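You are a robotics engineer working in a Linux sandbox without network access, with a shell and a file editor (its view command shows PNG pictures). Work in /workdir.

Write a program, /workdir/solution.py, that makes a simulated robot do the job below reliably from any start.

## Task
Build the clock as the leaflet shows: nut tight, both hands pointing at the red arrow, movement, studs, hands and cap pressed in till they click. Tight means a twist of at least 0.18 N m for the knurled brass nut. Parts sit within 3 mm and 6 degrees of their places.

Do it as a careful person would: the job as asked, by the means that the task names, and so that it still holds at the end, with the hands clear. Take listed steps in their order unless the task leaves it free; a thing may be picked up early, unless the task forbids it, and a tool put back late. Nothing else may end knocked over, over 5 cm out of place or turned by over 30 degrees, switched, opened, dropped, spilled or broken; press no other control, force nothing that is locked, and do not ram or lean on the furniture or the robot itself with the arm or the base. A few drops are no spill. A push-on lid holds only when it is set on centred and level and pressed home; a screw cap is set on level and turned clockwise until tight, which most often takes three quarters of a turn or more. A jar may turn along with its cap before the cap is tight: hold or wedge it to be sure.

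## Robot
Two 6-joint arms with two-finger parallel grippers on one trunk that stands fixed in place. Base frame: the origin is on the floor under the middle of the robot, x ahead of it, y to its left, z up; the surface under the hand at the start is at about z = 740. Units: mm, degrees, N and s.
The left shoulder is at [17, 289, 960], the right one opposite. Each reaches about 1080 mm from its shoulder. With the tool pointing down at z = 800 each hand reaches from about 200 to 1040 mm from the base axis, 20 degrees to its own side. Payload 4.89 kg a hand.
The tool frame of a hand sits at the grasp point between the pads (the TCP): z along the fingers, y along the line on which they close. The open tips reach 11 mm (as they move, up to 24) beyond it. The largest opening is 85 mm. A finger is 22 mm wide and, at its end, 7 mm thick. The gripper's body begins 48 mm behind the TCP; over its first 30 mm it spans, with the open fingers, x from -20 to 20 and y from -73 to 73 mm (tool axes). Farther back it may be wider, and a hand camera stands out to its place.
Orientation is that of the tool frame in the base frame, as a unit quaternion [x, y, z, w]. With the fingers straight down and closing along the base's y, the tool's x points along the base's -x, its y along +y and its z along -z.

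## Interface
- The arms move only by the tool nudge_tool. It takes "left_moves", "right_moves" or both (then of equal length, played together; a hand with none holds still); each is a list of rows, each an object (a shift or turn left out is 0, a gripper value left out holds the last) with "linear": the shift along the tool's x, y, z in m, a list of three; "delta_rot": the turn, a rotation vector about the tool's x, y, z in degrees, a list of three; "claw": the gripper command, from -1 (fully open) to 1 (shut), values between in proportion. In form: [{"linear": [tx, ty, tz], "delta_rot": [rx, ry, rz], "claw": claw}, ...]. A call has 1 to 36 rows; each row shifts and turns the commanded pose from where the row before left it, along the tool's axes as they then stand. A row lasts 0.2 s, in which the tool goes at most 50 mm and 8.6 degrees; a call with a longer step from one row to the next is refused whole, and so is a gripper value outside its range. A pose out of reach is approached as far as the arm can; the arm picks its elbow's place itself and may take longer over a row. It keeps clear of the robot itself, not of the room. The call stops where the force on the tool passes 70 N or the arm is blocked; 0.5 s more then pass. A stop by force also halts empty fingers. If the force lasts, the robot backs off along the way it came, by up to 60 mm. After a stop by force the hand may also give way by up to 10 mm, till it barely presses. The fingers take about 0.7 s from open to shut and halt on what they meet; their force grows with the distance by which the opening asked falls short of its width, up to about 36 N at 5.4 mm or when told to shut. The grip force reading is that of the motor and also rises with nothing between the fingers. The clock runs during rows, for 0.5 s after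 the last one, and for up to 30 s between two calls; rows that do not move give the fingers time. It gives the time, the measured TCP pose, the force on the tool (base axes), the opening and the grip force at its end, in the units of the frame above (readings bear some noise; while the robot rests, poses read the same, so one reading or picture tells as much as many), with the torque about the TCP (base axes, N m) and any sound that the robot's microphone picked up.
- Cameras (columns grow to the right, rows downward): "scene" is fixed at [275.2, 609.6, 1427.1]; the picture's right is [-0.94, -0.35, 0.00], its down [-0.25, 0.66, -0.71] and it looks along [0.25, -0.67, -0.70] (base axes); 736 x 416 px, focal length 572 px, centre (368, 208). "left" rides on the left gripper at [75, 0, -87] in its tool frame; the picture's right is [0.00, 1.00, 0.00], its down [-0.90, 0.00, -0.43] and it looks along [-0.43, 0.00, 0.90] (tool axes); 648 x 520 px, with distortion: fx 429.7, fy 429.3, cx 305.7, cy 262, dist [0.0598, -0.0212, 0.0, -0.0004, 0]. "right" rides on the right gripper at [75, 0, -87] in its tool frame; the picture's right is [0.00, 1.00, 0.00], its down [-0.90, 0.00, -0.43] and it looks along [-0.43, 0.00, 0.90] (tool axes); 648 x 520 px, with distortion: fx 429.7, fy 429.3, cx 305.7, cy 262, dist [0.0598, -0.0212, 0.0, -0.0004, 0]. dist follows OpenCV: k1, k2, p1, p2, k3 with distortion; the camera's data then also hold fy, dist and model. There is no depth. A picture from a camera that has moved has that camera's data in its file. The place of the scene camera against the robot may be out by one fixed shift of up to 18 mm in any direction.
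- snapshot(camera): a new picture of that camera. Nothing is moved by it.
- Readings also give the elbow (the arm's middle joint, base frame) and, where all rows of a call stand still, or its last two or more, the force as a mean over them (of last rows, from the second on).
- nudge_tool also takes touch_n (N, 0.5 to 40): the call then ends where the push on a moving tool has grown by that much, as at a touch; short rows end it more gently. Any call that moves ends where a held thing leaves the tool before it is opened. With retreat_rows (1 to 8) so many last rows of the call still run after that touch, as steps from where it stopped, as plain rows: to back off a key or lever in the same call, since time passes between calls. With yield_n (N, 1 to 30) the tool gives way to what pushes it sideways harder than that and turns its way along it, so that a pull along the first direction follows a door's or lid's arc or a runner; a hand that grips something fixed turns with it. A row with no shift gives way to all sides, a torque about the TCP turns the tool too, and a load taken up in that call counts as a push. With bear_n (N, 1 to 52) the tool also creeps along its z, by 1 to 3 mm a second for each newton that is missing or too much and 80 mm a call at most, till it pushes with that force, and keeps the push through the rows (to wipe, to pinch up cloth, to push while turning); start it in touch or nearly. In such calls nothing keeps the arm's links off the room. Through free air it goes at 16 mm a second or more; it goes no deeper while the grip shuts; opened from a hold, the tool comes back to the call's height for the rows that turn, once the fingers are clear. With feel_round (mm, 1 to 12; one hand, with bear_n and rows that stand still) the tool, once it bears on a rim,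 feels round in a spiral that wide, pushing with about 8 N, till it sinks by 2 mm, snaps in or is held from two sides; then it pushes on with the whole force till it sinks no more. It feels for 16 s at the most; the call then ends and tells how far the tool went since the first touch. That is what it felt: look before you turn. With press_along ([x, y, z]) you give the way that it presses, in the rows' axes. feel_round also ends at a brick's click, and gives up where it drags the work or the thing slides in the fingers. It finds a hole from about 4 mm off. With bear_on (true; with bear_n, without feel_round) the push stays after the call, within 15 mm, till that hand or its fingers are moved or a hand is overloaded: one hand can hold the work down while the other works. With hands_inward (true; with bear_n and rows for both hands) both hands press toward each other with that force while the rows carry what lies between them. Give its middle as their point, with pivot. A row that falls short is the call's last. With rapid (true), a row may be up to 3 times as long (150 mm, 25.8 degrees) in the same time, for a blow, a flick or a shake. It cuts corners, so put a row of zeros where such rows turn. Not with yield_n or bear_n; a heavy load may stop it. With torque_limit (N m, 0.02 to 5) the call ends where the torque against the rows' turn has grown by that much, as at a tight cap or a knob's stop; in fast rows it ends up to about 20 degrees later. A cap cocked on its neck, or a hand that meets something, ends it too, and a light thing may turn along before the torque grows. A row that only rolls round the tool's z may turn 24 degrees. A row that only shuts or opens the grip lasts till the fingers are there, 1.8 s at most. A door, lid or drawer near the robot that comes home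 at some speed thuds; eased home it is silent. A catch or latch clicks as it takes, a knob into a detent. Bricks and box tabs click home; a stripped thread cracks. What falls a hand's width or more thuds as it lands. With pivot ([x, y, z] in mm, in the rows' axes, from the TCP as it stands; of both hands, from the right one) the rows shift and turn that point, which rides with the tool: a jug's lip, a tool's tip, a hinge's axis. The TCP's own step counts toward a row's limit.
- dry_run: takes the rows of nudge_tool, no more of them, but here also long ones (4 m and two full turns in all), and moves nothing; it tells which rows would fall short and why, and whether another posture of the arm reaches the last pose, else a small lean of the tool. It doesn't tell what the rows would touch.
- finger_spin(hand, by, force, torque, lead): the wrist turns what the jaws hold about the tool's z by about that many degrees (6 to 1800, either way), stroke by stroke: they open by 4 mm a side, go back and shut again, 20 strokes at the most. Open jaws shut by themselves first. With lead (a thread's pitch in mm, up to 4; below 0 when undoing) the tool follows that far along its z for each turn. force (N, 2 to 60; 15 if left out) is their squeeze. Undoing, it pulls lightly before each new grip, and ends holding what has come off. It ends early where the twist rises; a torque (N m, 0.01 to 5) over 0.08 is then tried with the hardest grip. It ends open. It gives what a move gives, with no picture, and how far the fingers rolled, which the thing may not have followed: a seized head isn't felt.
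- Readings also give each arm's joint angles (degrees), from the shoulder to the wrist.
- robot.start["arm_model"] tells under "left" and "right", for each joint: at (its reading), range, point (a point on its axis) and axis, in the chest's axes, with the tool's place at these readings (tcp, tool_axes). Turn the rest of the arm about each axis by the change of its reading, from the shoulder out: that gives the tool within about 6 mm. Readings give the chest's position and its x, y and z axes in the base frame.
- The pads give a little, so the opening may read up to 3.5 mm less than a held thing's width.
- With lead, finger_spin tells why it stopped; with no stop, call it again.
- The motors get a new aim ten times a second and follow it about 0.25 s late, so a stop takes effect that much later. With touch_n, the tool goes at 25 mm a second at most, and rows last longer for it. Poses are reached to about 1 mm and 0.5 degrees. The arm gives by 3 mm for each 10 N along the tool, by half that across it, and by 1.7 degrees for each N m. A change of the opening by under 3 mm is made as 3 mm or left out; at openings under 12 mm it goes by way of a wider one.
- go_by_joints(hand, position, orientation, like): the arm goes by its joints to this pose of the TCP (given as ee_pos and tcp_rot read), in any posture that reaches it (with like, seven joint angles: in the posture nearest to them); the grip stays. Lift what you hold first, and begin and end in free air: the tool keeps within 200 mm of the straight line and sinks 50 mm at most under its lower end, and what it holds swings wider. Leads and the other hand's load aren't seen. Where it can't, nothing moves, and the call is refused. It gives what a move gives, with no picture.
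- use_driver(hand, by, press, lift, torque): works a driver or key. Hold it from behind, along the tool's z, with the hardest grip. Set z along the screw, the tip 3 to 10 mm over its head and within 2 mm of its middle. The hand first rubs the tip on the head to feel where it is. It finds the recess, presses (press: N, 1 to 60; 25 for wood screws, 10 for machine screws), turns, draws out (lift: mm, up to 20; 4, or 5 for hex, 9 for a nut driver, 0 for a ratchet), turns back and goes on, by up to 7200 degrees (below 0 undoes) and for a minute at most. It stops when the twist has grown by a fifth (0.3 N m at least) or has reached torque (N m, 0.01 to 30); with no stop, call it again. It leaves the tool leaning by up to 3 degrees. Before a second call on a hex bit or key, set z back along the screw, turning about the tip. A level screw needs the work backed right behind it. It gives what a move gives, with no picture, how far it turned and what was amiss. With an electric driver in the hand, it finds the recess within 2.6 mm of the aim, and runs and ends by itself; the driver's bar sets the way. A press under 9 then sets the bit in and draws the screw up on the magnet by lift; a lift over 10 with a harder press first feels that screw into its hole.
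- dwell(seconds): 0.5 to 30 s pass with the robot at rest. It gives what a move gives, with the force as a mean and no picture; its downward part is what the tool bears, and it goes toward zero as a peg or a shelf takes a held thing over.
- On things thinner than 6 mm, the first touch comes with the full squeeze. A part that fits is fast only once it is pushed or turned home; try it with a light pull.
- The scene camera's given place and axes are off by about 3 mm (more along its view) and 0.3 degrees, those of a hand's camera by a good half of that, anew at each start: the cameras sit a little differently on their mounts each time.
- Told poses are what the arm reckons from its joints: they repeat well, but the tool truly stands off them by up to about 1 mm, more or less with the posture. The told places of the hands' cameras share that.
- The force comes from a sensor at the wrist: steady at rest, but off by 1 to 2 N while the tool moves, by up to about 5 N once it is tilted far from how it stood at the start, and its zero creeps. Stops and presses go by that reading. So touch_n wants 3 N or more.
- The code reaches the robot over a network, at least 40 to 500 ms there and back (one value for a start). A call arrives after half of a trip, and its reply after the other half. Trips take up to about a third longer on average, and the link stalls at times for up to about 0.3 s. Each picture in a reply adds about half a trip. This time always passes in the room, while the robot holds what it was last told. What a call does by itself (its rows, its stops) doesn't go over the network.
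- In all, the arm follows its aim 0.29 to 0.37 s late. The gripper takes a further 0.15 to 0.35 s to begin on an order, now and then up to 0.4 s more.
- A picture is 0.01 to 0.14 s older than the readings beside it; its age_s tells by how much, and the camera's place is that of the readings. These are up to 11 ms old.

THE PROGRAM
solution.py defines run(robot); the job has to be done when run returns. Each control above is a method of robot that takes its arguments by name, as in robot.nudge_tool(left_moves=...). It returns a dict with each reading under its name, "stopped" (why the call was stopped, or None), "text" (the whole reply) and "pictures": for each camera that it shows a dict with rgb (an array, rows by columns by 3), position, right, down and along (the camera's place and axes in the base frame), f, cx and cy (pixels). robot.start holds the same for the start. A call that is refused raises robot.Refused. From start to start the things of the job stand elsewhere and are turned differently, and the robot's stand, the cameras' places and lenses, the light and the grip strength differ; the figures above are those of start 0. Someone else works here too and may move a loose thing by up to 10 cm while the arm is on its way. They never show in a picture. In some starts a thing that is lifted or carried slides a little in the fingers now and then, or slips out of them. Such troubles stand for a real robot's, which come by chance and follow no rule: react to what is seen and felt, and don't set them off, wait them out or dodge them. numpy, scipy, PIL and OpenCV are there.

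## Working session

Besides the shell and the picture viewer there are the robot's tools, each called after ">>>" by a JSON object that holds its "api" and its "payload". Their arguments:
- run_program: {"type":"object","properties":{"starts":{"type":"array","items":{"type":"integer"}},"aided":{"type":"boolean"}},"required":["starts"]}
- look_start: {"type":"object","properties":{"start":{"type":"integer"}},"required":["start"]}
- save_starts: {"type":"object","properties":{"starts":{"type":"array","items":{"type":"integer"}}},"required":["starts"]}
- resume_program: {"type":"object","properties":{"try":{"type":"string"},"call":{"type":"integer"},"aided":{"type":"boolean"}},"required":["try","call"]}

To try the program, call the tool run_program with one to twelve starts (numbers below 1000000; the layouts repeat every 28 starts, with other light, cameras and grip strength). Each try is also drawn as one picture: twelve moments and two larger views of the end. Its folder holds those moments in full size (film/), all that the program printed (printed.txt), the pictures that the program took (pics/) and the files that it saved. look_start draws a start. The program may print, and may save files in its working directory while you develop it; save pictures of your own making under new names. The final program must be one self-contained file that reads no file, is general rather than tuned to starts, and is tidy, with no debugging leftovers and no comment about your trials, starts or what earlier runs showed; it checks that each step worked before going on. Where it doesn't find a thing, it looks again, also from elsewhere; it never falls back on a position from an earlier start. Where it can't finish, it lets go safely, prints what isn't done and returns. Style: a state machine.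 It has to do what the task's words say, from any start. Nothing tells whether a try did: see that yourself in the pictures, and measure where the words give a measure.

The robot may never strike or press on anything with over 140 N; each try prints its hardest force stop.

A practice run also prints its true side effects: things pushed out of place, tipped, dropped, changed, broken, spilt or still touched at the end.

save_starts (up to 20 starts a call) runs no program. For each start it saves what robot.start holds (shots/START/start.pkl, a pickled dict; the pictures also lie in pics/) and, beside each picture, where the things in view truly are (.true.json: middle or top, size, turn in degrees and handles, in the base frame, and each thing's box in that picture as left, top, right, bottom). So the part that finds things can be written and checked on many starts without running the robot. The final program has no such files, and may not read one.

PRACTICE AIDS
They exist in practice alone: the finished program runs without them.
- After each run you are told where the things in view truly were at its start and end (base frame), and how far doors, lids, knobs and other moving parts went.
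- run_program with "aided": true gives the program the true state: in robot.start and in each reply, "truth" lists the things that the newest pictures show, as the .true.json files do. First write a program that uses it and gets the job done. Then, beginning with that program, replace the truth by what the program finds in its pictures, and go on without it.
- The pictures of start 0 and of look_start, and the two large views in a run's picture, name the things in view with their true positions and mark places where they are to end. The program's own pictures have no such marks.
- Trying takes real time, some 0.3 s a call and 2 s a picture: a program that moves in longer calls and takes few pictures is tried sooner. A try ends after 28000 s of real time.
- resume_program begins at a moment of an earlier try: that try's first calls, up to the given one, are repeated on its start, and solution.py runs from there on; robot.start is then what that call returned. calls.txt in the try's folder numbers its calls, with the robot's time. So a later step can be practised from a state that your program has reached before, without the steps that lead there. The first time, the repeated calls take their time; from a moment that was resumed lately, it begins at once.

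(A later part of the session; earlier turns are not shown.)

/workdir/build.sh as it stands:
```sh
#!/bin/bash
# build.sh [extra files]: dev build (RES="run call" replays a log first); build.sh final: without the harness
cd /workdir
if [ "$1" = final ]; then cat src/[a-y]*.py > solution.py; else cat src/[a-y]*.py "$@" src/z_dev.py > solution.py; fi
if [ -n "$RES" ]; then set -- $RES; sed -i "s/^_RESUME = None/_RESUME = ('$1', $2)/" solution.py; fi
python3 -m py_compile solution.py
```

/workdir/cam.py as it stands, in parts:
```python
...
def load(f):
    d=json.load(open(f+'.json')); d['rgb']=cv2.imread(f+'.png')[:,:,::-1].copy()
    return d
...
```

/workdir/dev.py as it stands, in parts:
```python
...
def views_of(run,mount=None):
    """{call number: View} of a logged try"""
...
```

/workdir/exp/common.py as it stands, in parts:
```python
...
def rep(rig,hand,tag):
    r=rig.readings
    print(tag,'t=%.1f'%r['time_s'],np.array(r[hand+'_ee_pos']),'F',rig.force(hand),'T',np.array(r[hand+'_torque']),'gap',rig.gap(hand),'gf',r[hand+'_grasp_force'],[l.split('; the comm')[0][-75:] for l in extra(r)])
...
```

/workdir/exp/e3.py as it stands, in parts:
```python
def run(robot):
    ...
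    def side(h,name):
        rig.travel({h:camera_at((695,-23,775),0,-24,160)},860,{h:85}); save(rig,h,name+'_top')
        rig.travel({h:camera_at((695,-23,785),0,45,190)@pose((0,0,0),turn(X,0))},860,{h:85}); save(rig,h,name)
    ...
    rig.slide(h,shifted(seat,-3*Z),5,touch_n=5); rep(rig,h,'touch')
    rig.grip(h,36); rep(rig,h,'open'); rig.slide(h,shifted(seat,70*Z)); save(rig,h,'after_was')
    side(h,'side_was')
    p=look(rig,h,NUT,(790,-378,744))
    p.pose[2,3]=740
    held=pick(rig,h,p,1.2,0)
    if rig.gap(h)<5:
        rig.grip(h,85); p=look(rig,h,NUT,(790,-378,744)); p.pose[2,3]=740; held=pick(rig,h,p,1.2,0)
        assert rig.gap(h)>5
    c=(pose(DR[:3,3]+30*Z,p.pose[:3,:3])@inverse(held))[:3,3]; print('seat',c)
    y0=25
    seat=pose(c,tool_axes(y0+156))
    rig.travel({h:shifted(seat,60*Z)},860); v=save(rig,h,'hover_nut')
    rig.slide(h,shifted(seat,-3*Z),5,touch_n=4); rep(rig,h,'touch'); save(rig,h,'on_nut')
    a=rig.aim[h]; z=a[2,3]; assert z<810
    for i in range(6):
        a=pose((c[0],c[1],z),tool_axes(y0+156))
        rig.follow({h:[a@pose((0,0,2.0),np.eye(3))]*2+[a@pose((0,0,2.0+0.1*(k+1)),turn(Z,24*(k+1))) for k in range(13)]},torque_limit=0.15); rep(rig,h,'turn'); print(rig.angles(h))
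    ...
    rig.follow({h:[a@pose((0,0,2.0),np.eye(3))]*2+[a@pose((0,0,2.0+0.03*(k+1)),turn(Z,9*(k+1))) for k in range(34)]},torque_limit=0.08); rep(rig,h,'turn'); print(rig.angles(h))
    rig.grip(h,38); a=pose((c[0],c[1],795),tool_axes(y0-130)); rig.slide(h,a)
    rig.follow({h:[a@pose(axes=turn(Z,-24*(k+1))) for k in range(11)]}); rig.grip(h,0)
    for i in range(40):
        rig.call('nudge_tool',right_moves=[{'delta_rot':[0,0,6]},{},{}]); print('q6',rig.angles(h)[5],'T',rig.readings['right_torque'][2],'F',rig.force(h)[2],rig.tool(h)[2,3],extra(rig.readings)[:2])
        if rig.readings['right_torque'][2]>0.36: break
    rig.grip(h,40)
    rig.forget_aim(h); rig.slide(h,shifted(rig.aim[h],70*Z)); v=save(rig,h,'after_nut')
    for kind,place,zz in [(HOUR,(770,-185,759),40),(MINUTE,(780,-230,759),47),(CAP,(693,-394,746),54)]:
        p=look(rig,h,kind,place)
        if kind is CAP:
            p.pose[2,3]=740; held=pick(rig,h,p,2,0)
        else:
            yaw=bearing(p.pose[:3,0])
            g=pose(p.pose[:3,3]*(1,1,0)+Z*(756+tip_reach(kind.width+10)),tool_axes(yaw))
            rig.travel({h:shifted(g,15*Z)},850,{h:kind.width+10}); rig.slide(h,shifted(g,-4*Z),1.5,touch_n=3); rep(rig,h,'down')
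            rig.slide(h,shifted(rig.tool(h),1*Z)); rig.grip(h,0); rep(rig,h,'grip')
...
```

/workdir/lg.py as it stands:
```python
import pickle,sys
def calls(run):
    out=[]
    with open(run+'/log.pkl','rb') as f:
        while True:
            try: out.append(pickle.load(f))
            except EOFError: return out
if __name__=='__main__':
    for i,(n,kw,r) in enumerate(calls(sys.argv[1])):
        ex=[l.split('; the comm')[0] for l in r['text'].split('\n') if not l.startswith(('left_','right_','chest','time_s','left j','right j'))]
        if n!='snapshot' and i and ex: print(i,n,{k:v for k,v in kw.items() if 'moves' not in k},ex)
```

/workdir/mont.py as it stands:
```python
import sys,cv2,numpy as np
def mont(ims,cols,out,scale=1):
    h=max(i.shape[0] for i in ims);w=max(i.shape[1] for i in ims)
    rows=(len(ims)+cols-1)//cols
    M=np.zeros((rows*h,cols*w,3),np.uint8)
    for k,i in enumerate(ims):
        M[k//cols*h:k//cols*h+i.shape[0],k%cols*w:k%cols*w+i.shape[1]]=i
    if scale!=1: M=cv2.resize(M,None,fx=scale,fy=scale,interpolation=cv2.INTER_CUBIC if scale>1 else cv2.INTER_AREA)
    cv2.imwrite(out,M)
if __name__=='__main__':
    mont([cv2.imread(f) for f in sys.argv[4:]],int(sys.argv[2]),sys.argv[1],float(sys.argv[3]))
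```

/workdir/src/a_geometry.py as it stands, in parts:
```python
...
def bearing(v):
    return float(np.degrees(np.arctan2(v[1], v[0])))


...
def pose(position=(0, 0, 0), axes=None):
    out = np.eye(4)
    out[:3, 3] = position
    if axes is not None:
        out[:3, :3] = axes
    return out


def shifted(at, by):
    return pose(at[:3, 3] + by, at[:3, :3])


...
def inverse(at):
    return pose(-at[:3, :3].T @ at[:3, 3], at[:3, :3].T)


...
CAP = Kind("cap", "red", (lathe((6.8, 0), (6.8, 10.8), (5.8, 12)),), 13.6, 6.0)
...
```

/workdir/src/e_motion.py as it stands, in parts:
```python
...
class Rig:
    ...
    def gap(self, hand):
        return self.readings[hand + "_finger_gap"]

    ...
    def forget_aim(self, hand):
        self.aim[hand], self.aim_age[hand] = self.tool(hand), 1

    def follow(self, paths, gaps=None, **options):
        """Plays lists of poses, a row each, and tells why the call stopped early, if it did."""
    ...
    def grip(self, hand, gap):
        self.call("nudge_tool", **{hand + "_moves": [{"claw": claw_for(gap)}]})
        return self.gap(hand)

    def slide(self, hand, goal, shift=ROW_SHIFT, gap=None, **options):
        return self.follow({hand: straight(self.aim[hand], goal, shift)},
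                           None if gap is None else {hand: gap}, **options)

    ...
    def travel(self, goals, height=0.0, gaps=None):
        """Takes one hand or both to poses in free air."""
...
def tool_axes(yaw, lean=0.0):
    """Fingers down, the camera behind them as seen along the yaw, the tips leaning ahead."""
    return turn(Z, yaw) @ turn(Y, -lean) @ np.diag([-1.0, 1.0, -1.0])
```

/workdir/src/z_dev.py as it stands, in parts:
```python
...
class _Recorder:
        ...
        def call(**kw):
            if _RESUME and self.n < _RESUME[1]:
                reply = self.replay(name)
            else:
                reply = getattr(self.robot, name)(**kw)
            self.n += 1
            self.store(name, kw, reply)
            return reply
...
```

```bash
cd /workdir
python3 - <<'EOF'
s=open('exp/e3.py').read()
s=s.replace("        assert rig.gap(h)>5\n        seat=pose(DR[:3,3]+zz*Z","        if kind is CAP: p.pose=pose((691,-393,740)); held=inverse(pose((691,-393,764.5),tool_axes(0)))@p.pose\n        seat=pose(DR[:3,3]+zz*Z").replace("(CAP,(693,-394,746),54)","(CAP,(693,-394,746),51)")
s+='''    rig.travel({h:pose(DR[:3,3]+Z*110,tool_axes(0))},860,{h:0})
    rig.slide(h,pose(DR[:3,3]+Z*80,tool_axes(0)),2,touch_n=4); rep(rig,h,'touch')
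    rig.follow({h:[rig.aim[h]]*5},bear_n=30); rep(rig,h,'bear')
    rig.slide(h,pose(DR[:3,3]+Z*130,tool_axes(0))); rig.grip(h,60)
    # does a snapped hand turn?
    yaw=bearing(DR[:3,0])
    g=pose(DR[:3,3]*(1,1,0)+Z*(779.5+24.2),tool_axes(yaw+4))
    rig.travel({h:shifted(g,50*Z)},860,{h:30}); rig.forget_aim(h); rig.slide(h,g,5,touch_n=4); rep(rig,h,'down'); rig.grip(h,0); rep(rig,h,'grip')
    for i in range(3):
        rig.call('nudge_tool',right_moves=[{'delta_rot':[0,0,2]}]*3); rep(rig,h,'turn')
    rig.grip(h,30); rig.forget_aim(h); rig.slide(h,shifted(g,60*Z)); side(h,'turned')
'''
open('exp/e3.py','w').write(s)
EOF
RES="017_start7 215" ./build.sh exp/common.py exp/e3.py; tail -2 runs/017_start7/calls.txt
```

```text
214 466.6 s nudge_tool
215 467.1 s snapshot
```

>>> {"api": "resume_program", "payload": {"try": "017_start7", "call": 215, "aided": true}}

```text
start 7: the program ran to its end; ended at 545 s after 30 calls; force stops 0; side effects: none; picture: runs/021_start7/film.png
truly, at the start (base frame, mm): marbled clock dial middle [695.0, -23.0, 748.0], turned 19.0 degrees; yellow centre cover middle [778.0, 255.0, 745.0], turned -178.0 degrees; steel washer middle [784.0, -287.0, 758.0], turned -90.0 degrees; small orange stud middle [645.0, 276.0, 748.0], turned 19.0 degrees; large teal stud middle [548.0, 133.0, 750.0], turned 2.0 degrees; small orange stud middle [596.0, 147.0, 748.0], turned -52.0 degrees; small orange stud middle [676.0, 240.0, 760.0], turned -92.0 degrees; small orange stud middle [675.0, 198.0, 760.0], turned -92.0 degrees; large teal stud middle [674.0, 156.0, 760.0], turned -92.0 degrees; small orange stud middle [588.0, -174.0, 748.0], turned 111.0 degrees; small orange stud middle [607.0, -231.0, 748.0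], turned 57.0 degrees; large teal stud middle [566.0, -321.0, 750.0], turned 27.0 degrees; large teal stud middle [683.0, -178.0, 760.0], turned -90.0 degrees; small orange stud middle [683.0, -220.0, 760.0], turned -90.0 degrees; small orange stud middle [659.0, -341.0, 750.0], turned -142.0 degrees; clock movement middle [764.0, 149.0, 766.0], turned -67.0 degrees
truly, at the end (base frame, mm): marbled clock dial middle [695.0, -22.0, 748.0], turned 19.0 degrees; yellow centre cover middle [695.0, -21.0, 762.0], turned 179.0 degrees; steel washer middle [695.0, -22.0, 769.0], turned -97.0 degrees; small orange stud middle [645.0, 276.0, 748.0], turned 19.0 degrees; large teal stud middle [548.0, 133.0, 750.0], turned 2.0 degrees; small orange stud middle [596.0, 147.0, 748.0], turned -52.0 degrees; small orange stud middle [676.0, 240.0, 760.0], turned -92.0 degrees; small orange stud middle [675.0, 198.0, 760.0], turned -92.0 degrees; large teal stud middle [674.0, 156.0, 760.0], turned -92.0 degrees; small orange stud middle [588.0, -174.0, 748.0], turned 111.0 degrees; small orange stud middle [607.0, -231.0, 748.0], turned 57.0 degrees; large teal stud middle [566.0, -321.0, 750.0], turned 27.0 degrees; large teal stud middle [683.0, -178.0, 760.0], turned -90.0 degrees; small orange stud middle [683.0, -220.0, 760.0], turned -90.0 degrees; small orange stud middle [659.0, -341.0, 750.0], turned -142.0 degrees; knurled brass nut middle [695.0, -22.0, 774.0], turned -115.0 degrees
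real time 96 s, cpu 12 s
```

```bash
cd /workdir && R=$(ls -d runs/* | tail -1) && awk -F'[][]' '$2>214 || $2==""' $R/notes.txt | cut -c1-330; python3 - $R <<'EOF'
import cv2,numpy as np,sys
from mont import mont
R=sys.argv[1]+'/'
def c(n,x=306,y=262,h=110): 
    a=cv2.imread(R+n+'.png'); return cv2.resize(a[y-h:y+h,x-h:x+h],(340,340),interpolation=cv2.INTER_CUBIC)
mont([c('near_cap',306,330,130),c('side_cap',306,262,130),c('side_cap_top',306,262,200),c('turned_top',306,262,200)],4,'v/a.png')
EOF
```

```text
[217] [694.44 -20.88 740.23]
[217] seat [694.44 -20.88 815.73]
[220] touch t=486.2 [694.  -21.1 823. ] F [-0.3  0.7  2.1] T [-0.09 -0.08 -0.01] gap 15.6 gf 22.3 [' row 11 (right hand): the force on the tool changed by as much as was asked']
[221] feel t=495.6 [689.1 -21.4 815.5] F [-0.5  0.3  1.4] T [ 0.03 -0.03 -0.03] gap 15.6 gf 22.8 ['the right tool went since the first touch: [-5.0, -0.4, -6.8]', 'heard: snap', 'd in row 3 (right hand): it sank and bears again, or is held from two sides']
[230] touch t=512.7 [694.4 -20.5 831.2] F [-0.5  0.9  1.1] T [-0.14 -0.09 -0.01] gap 0.0 gf 13.2 [' row 12 (right hand): the force on the tool changed by as much as was asked']
[231] bear t=515.0 [694.6 -20.1 830.9] F [-8.6 -2.6 31.1] T [-0.23  0.1   0.02] gap 0.0 gf 12.6 []
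[235] down t=525.9 [694.5 -20.4 803.2] F [-0.9  1.   0.5] T [-0.15 -0.14 -0.01] gap 30.0 gf 0.1 []
[236] grip t=527.6 [694.3 -20.5 803.4] F [-1.9  0.2  1.1] T [-0.13 -0.08  0.01] gap 16.8 gf 22.8 []
[237] turn t=529.2 [694.4 -20.4 803.4] F [-0.9  0.1  0.7] T [-0.01 -0.13  0.13] gap 16.8 gf 22.6 []
[238] turn t=530.9 [694.5 -20.3 803.3] F [-0.3  0.9  0.2] T [-0.1  -0.15  0.09] gap 16.8 gf 22.7 []
[239] turn t=532.7 [694.6 -20.3 803.3] F [-0.4  0.5 -0.1] T [-0.1  -0.08  0.17] gap 16.8 gf 23.0 []
```

View /workdir/v/a.png

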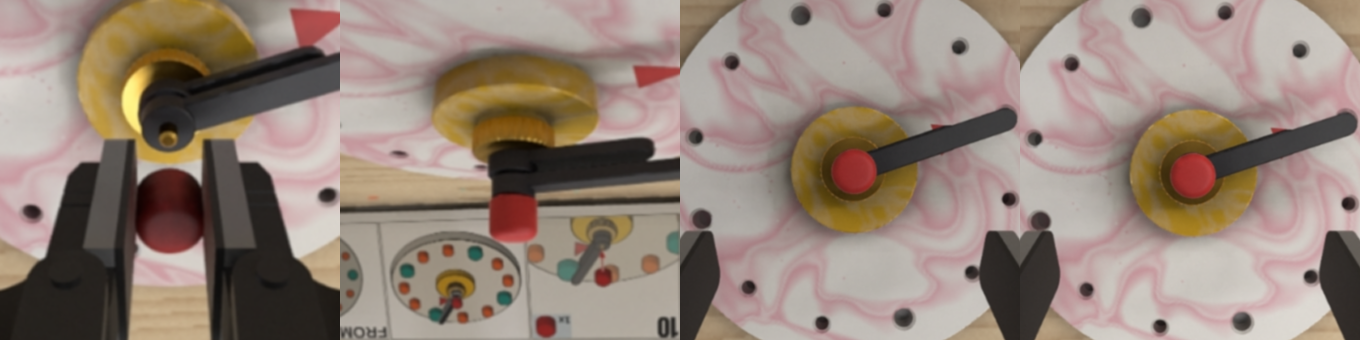

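```bash
cd /workdir && python3 - <<'EOF'
from lg import *
for i,(n,kw,r) in enumerate(calls('runs/021_start7')):
    if n=='snapshot' and i>214 and 'truth' in r: print(i,[(x['name'][:8],x['centre'],x['yaw'],x.get('size'),x['tilt']) for x in r['truth'] if 'hand' in x['name'] or 'cap' in x['name']])
for i,(n,kw,r) in enumerate(calls('runs/020_start7')):
    if 'truth' in r: T=r['truth']
for x in T: print(x)
EOF
```

```text
217 [('short ho', [689.0, -4.0, 782.0], 19.0, [17.0, 54.0, 7.0], 0), ('long min', [685.0, 6.0, 790.0], 18.0, [14.0, 73.0, 7.0], 0), ('red end ', [699.0, -21.0, 848.0], 135.0, [16.0, 16.0, 13.0], 3)]
219 [('short ho', [689.0, -4.0, 782.0], 19.0, [17.0, 54.0, 7.0], 0), ('long min', [685.0, 6.0, 790.0], 18.0, [14.0, 73.0, 7.0], 0), ('red end ', [699.0, -21.0, 821.0], 135.0, [16.0, 16.0, 13.0], 3)]
222 [('short ho', [689.0, -4.0, 782.0], 19.0, [17.0, 54.0, 7.0], 0), ('long min', [685.0, 6.0, 790.0], 18.0, [14.0, 73.0, 7.0], 0), ('red end ', [695.0, -22.0, 800.0], 136.0, [16.0, 16.0, 13.0], 0)]
226 [('short ho', [689.0, -4.0, 782.0], 19.0, [17.0, 54.0, 7.0], 0), ('long min', [685.0, 6.0, 790.0], 18.0, [14.0, 73.0, 7.0], 0), ('red end ', [695.0, -22.0, 800.0], 136.0, [16.0, 16.0, 13.0], 0)]
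228 [('short ho', [689.0, -4.0, 782.0], 19.0, [17.0, 54.0, 7.0], 0), ('long min', [685.0, 6.0, 790.0], 18.0, [14.0, 73.0, 7.0], 0), ('red end ', [695.0, -22.0, 800.0], 136.0, [16.0, 16.0, 13.0], 0)]
243 [('short ho', [689.0, -4.0, 782.0], 19.0, [17.0, 54.0, 7.0], 0), ('long min', [685.0, 6.0, 790.0], 18.0, [14.0, 73.0, 7.0], 0), ('red end ', [695.0, -22.0, 800.0], 136.0, [16.0, 16.0, 13.0], 0)]
245 [('short ho', [689.0, -4.0, 782.0], 19.0, [17.0, 54.0, 7.0], 0), ('long min', [685.0, 6.0, 790.0], 18.0, [14.0, 73.0, 7.0], 0), ('red end ', [695.0, -22.0, 800.0], 136.0, [16.0, 16.0, 13.0], 0)]
{'name': 'marbled clock dial', 'centre': [695.0, -22.0, 748.0], 'size': [190.0, 190.0, 16.0], 'yaw': 19.0, 'tilt': 0, 'foot_top_z': [740.0, 756.0]}
{'name': 'yellow centre cover', 'centre': [695.0, -21.0, 762.0], 'size': [57.0, 57.0, 10.0], 'yaw': -180.0, 'tilt': 0, 'foot_top_z': [757.0, 767.0]}
{'name': 'small orange stud', 'centre': [645.0, 276.0, 748.0], 'size': [16.0, 16.0, 20.0], 'yaw': 19.0, 'tilt': 92, 'foot_top_z': [738.0, 757.0]}
{'name': 'large teal stud', 'centre': [548.0, 133.0, 750.0], 'size': [21.0, 21.0, 20.0], 'yaw': 2.0, 'tilt': 0, 'foot_top_z': [740.0, 760.0]}
{'name': 'small orange stud', 'centre': [596.0, 147.0, 748.0], 'size': [16.0, 16.0, 20.0], 'yaw': -52.0, 'tilt': 92, 'foot_top_z': [740.0, 756.0]}
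{'name': 'small orange stud', 'centre': [676.0, 240.0, 760.0], 'size': [16.0, 16.0, 20.0], 'yaw': -92.0, 'tilt': 0, 'foot_top_z': [750.0, 770.0]}
{'name': 'small orange stud', 'centre': [675.0, 198.0, 760.0], 'size': [16.0, 16.0, 20.0], 'yaw': -92.0, 'tilt': 0, 'foot_top_z': [750.0, 770.0]}
{'name': 'large teal stud', 'centre': [674.0, 156.0, 760.0], 'size': [21.0, 21.0, 20.0], 'yaw': -92.0, 'tilt': 0, 'foot_top_z': [750.0, 770.0]}
{'name': 'small orange stud', 'centre': [588.0, -174.0, 748.0], 'size': [16.0, 16.0, 20.0], 'yaw': 111.0, 'tilt': 92, 'foot_top_z': [740.0, 756.0]}
{'name': 'small orange stud', 'centre': [607.0, -231.0, 748.0], 'size': [16.0, 16.0, 20.0], 'yaw': 57.0, 'tilt': 92, 'foot_top_z': [740.0, 756.0]}
{'name': 'large teal stud', 'centre': [683.0, -178.0, 760.0], 'size': [21.0, 21.0, 20.0], 'yaw': -90.0, 'tilt': 0, 'foot_top_z': [750.0, 770.0]}
{'name': 'clock movement', 'centre': [695.0, -22.0, 773.0], 'size': [36.0, 36.0, 52.0], 'yaw': 19.0, 'tilt': 0, 'foot_top_z': [747.0, 799.0]}
{'name': 'knurled brass nut', 'centre': [695.0, -22.0, 774.0], 'size': [28.0, 28.0, 8.0], 'yaw': -112.0, 'tilt': 0, 'foot_top_z': [770.0, 778.0]}
{'name': 'short hour hand', 'centre': [775.0, -185.0, 759.0], 'size': [17.0, 54.0, 7.0], 'yaw': -90.0, 'tilt': 0, 'foot_top_z': [756.0, 763.0]}
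{'name': 'long minute hand', 'centre': [785.0, -230.0, 759.0], 'size': [14.0, 73.0, 7.0], 'yaw': -90.0, 'tilt': 0, 'foot_top_z': [756.0, 763.0]}
{'name': 'red end cap', 'centre': [694.0, -394.0, 746.0], 'size': [16.0, 16.0, 13.0], 'yaw': 135.0, 'tilt': 0, 'foot_top_z': [740.0, 753.0]}
```

```bash
cd /workdir
python3 - <<'EOF'
import pickle,numpy as np,json
np.set_printoptions(precision=3,suppress=True)
from lg import *
for s in (0,5):
    st=pickle.load(open(f'shots/{s}/start.pkl','rb'))
    for h in ('left','right'):
        m=st['arm_model'][h]
        if s==0 or h=='left':
            for k,v in m.items(): print(h,k,v)
    print(st['chest position'],st['chest axes'])
print(np.array([[*pickle.load(open(f'shots/{s}/start.pkl','rb'))['chest position']] for s in range(0,40,4)]))
seen=set()
import glob
for run in glob.glob('runs/0[01][0-9]_*')+['runs/021_start7']:
    try: C=calls(run)
    except Exception: continue
    for n,kw,r in C:
        for x in r.get('truth',[]):
            if x['name'] in('stud holder','parts rest','steel washer') and (x['name'],run[-1],tuple(x['size'])) not in seen: seen.add((x['name'],run[-1],tuple(x['size']))); print(run,x)
EOF
```

```text
left at [18.16, 10.54, 0.0, 93.88, 104.48, 89.99, 18.19]
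left range [[-170.0, 170.0], [-95.0, 112.0], [0.0, 0.0], [2.0, 164.0], [-66.0, 273.0], [-170.0, 170.0], [-175.0, 175.0]]
left point [[60.0, 420.0, 0.0], [17.0, 288.9, 0.0], [17.0, 288.9, 0.0], [131.7, 389.1, 417.8], [492.4, 270.8, 320.1], [452.8, 150.1, 320.1], [547.9, 118.9, 220.2]]
left axis [[0.0, 0.0, -1.0], [0.3117, 0.9502, 0.0], [0.0, 0.0, 0.0], [0.3117, 0.9502, 0.0], [-0.3117, -0.9502, 0.0], [0.9502, -0.3117, 0.0009], [-0.0008, 0.0005, 1.0]]
left slides [False, False, False, False, False, False, False]
left tcp [548.1, 118.8, 78.2]
left tool_axes [[-1.0, -0.0005, -0.0008], [-0.0005, 1.0, -0.0005], [0.0008, -0.0005, -1.0]]
right at [-7.48, 10.78, 0.0, 100.74, 111.52, 89.98, -7.51]
right range [[-170.0, 170.0], [-95.0, 112.0], [0.0, 0.0], [2.0, 164.0], [-66.0, 273.0], [-170.0, 170.0], [-175.0, 175.0]]
right point [[60.0, -420.0, 0.0], [78.0, -283.2, 0.0], [78.0, -283.2, 0.0], [139.7, -423.4, 417.5], [501.3, -470.9, 273.7], [517.8, -345.0, 273.7], [617.0, -357.9, 173.6]]
right axis [[0.0, 0.0, 1.0], [0.1302, 0.9915, 0.0], [0.0, 0.0, 0.0], [0.1302, 0.9915, 0.0], [-0.1302, -0.9915, 0.0], [-0.9915, 0.1302, 0.0002], [-0.0001, 0.0003, -1.0]]
right slides [False, False, False, False, False, False, False]
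right tcp [616.9, -357.9, 31.6]
right tool_axes [[-1.0, -0.0006, 0.0001], [-0.0006, 1.0, 0.0003], [-0.0001, 0.0003, -1.0]]
[0.1, -0.0, 960.0] [[1.0, 0.0, 0.0], [0.0, 1.0, 0.0], [0.0, 0.0, 1.0]]
left at [12.47, 15.36, 0.0, 86.01, 101.36, 89.98, 12.48]
left range [[-170.0, 170.0], [-95.0, 112.0], [0.0, 0.0], [2.0, 164.0], [-66.0, 273.0], [-170.0, 170.0], [-175.0, 175.0]]
left point [[60.0, 420.0, 0.0], [30.2, 285.3, 0.0], [30.2, 285.3, 0.0], [168.4, 388.9, 409.8], [543.7, 305.9, 332.5], [516.2, 181.9, 332.5], [613.8, 160.3, 232.5]]
left axis [[0.0, 0.0, -1.0], [0.2159, 0.9764, 0.0], [0.0, 0.0, 0.0], [0.2159, 0.9764, 0.0], [-0.2159, -0.9764, 0.0], [0.9764, -0.2159, -0.0003], [0.0004, 0.0004, 1.0]]
left slides [False, False, False, False, False, False, False]
left tcp [613.8, 160.2, 90.4]
left tool_axes [[-1.0, -0.0002, 0.0004], [-0.0002, 1.0, -0.0004], [-0.0004, -0.0004, -1.0]]
[0.1, 0.0, 959.9] [[1.0, 0.0004, 0.0], [-0.0004, 1.0, 0.0], [0.0, 0.0, 1.0]]
[[  0.1  -0.  960. ]
 [  0.1   0.  959.8]
 [ -0.    0.1 960. ]
 [ -0.2   0.  959.9]
 [ -0.    0.1 960.1]
 [ -0.2   0.1 959.8]
 [  0.1  -0.  959.9]
 [  0.    0.  960.1]
 [ -0.1   0.  959.9]
 [ -0.1  -0.  960.1]]
runs/018_start7 {'name': 'steel washer', 'centre': [784.0, -287.0, 758.0], 'size': [24.0, 24.0, 3.0], 'yaw': -90.0, 'tilt': 0, 'foot_top_z': [757.0, 760.0]}
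runs/018_start7 {'name': 'stud holder', 'centre': [662.0, -220.0, 749.0], 'size': [126.0, 84.0, 18.0], 'yaw': -90.0, 'tilt': 0, 'foot_top_z': [740.0, 758.0]}
runs/009_start0 {'name': 'steel washer', 'centre': [709.0, -291.0, 758.0], 'size': [24.0, 24.0, 3.0], 'yaw': -80.0, 'tilt': 0, 'foot_top_z': [757.0, 760.0]}
runs/021_start7 {'name': 'parts rest', 'centre': [784.0, -235.0, 751.0], 'size': [150.0, 84.0, 22.0], 'yaw': -90.0, 'tilt': 0, 'foot_top_z': [740.0, 762.0]}
```

```bash
cd /workdir && ls -la . src exp && cat build.sh
```

```text
.:
total 136
drwxr-xr-x 10 agent agent  4096 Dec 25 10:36 .
drwxr-xr-x 22 root  root   4096 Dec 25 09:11 ..
drwxr-xr-x  2 agent agent  4096 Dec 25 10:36 __pycache__
-rw-r--r--  1 agent agent  2571 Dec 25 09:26 base.py
-rwxr-xr-x  1 agent agent   387 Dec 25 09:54 build.sh
-rw-r--r--  1 agent agent   763 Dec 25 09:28 cam.py
-rw-r--r--  1 agent agent  2066 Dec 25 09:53 dev.py
-rw-r--r--  1 agent agent  1967 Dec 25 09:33 e1.py
drwxr-xr-x  2 agent agent  4096 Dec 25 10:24 exp
-rw-r--r--  1 agent agent   196 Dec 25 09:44 fix0left.pkl
-rw-r--r--  1 agent agent  1171 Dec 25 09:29 kin.py
-rw-r--r--  1 agent agent   514 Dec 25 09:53 lg.py
-rw-r--r--  1 agent agent   566 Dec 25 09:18 mont.py
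-rw-r--r--  1 agent agent   577 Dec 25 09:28 om.py
drwxr-xr-x  2 agent agent  4096 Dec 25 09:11 pics
drwxr-xr-x 35 agent agent  4096 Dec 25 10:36 runs
drwxr-xr-x 42 agent agent  4096 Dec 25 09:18 shots
-rw-r--r--  1 agent agent 44552 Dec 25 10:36 solution.py
drwxr-xr-x  2 agent agent  4096 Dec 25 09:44 src
drwxr-xr-x  3 agent agent  4096 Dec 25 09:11 start0
-rw-r--r--  1 agent agent   401 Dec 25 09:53 t.py
-rw-r--r--  1 agent agent   597 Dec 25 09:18 tab.py
drwxr-xr-x  2 agent agent  4096 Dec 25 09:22 v

exp:
total 36
drwxr-xr-x  2 agent agent 4096 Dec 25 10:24 .
drwxr-xr-x 10 agent agent 4096 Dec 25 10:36 ..
-rw-r--r--  1 agent agent 2028 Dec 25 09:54 common.py
-rw-r--r--  1 agent agent 1412 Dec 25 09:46 e1.py
-rw-r--r--  1 agent agent 2186 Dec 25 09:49 e2.py
-rw-r--r--  1 agent agent 6008 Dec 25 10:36 e3.py
-rw-r--r--  1 agent agent 4197 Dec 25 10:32 e4.py

src:
total 56
drwxr-xr-x  2 agent agent  4096 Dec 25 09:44 .
drwxr-xr-x 10 agent agent  4096 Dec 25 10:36 ..
-rw-r--r--  1 agent agent  6388 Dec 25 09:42 a_geometry.py
-rw-r--r--  1 agent agent 12874 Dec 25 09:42 b_vision.py
-rw-r--r--  1 agent agent  6263 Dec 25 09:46 c_dial.py
-rw-r--r--  1 agent agent  8985 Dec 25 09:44 e_motion.py
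-rw-r--r--  1 agent agent  1991 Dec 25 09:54 z_dev.py
#!/bin/bash
# build.sh [extra files]: dev build (RES="run call" replays a log first); build.sh final: without the harness
cd /workdir
if [ "$1" = final ]; then cat src/[a-y]*.py > solution.py; else cat src/[a-y]*.py "$@" src/z_dev.py > solution.py; fi
if [ -n "$RES" ]; then set -- $RES; sed -i "s/^_RESUME = None/_RESUME = ('$1', $2)/" solution.py; fi
python3 -m py_compile solution.py
```

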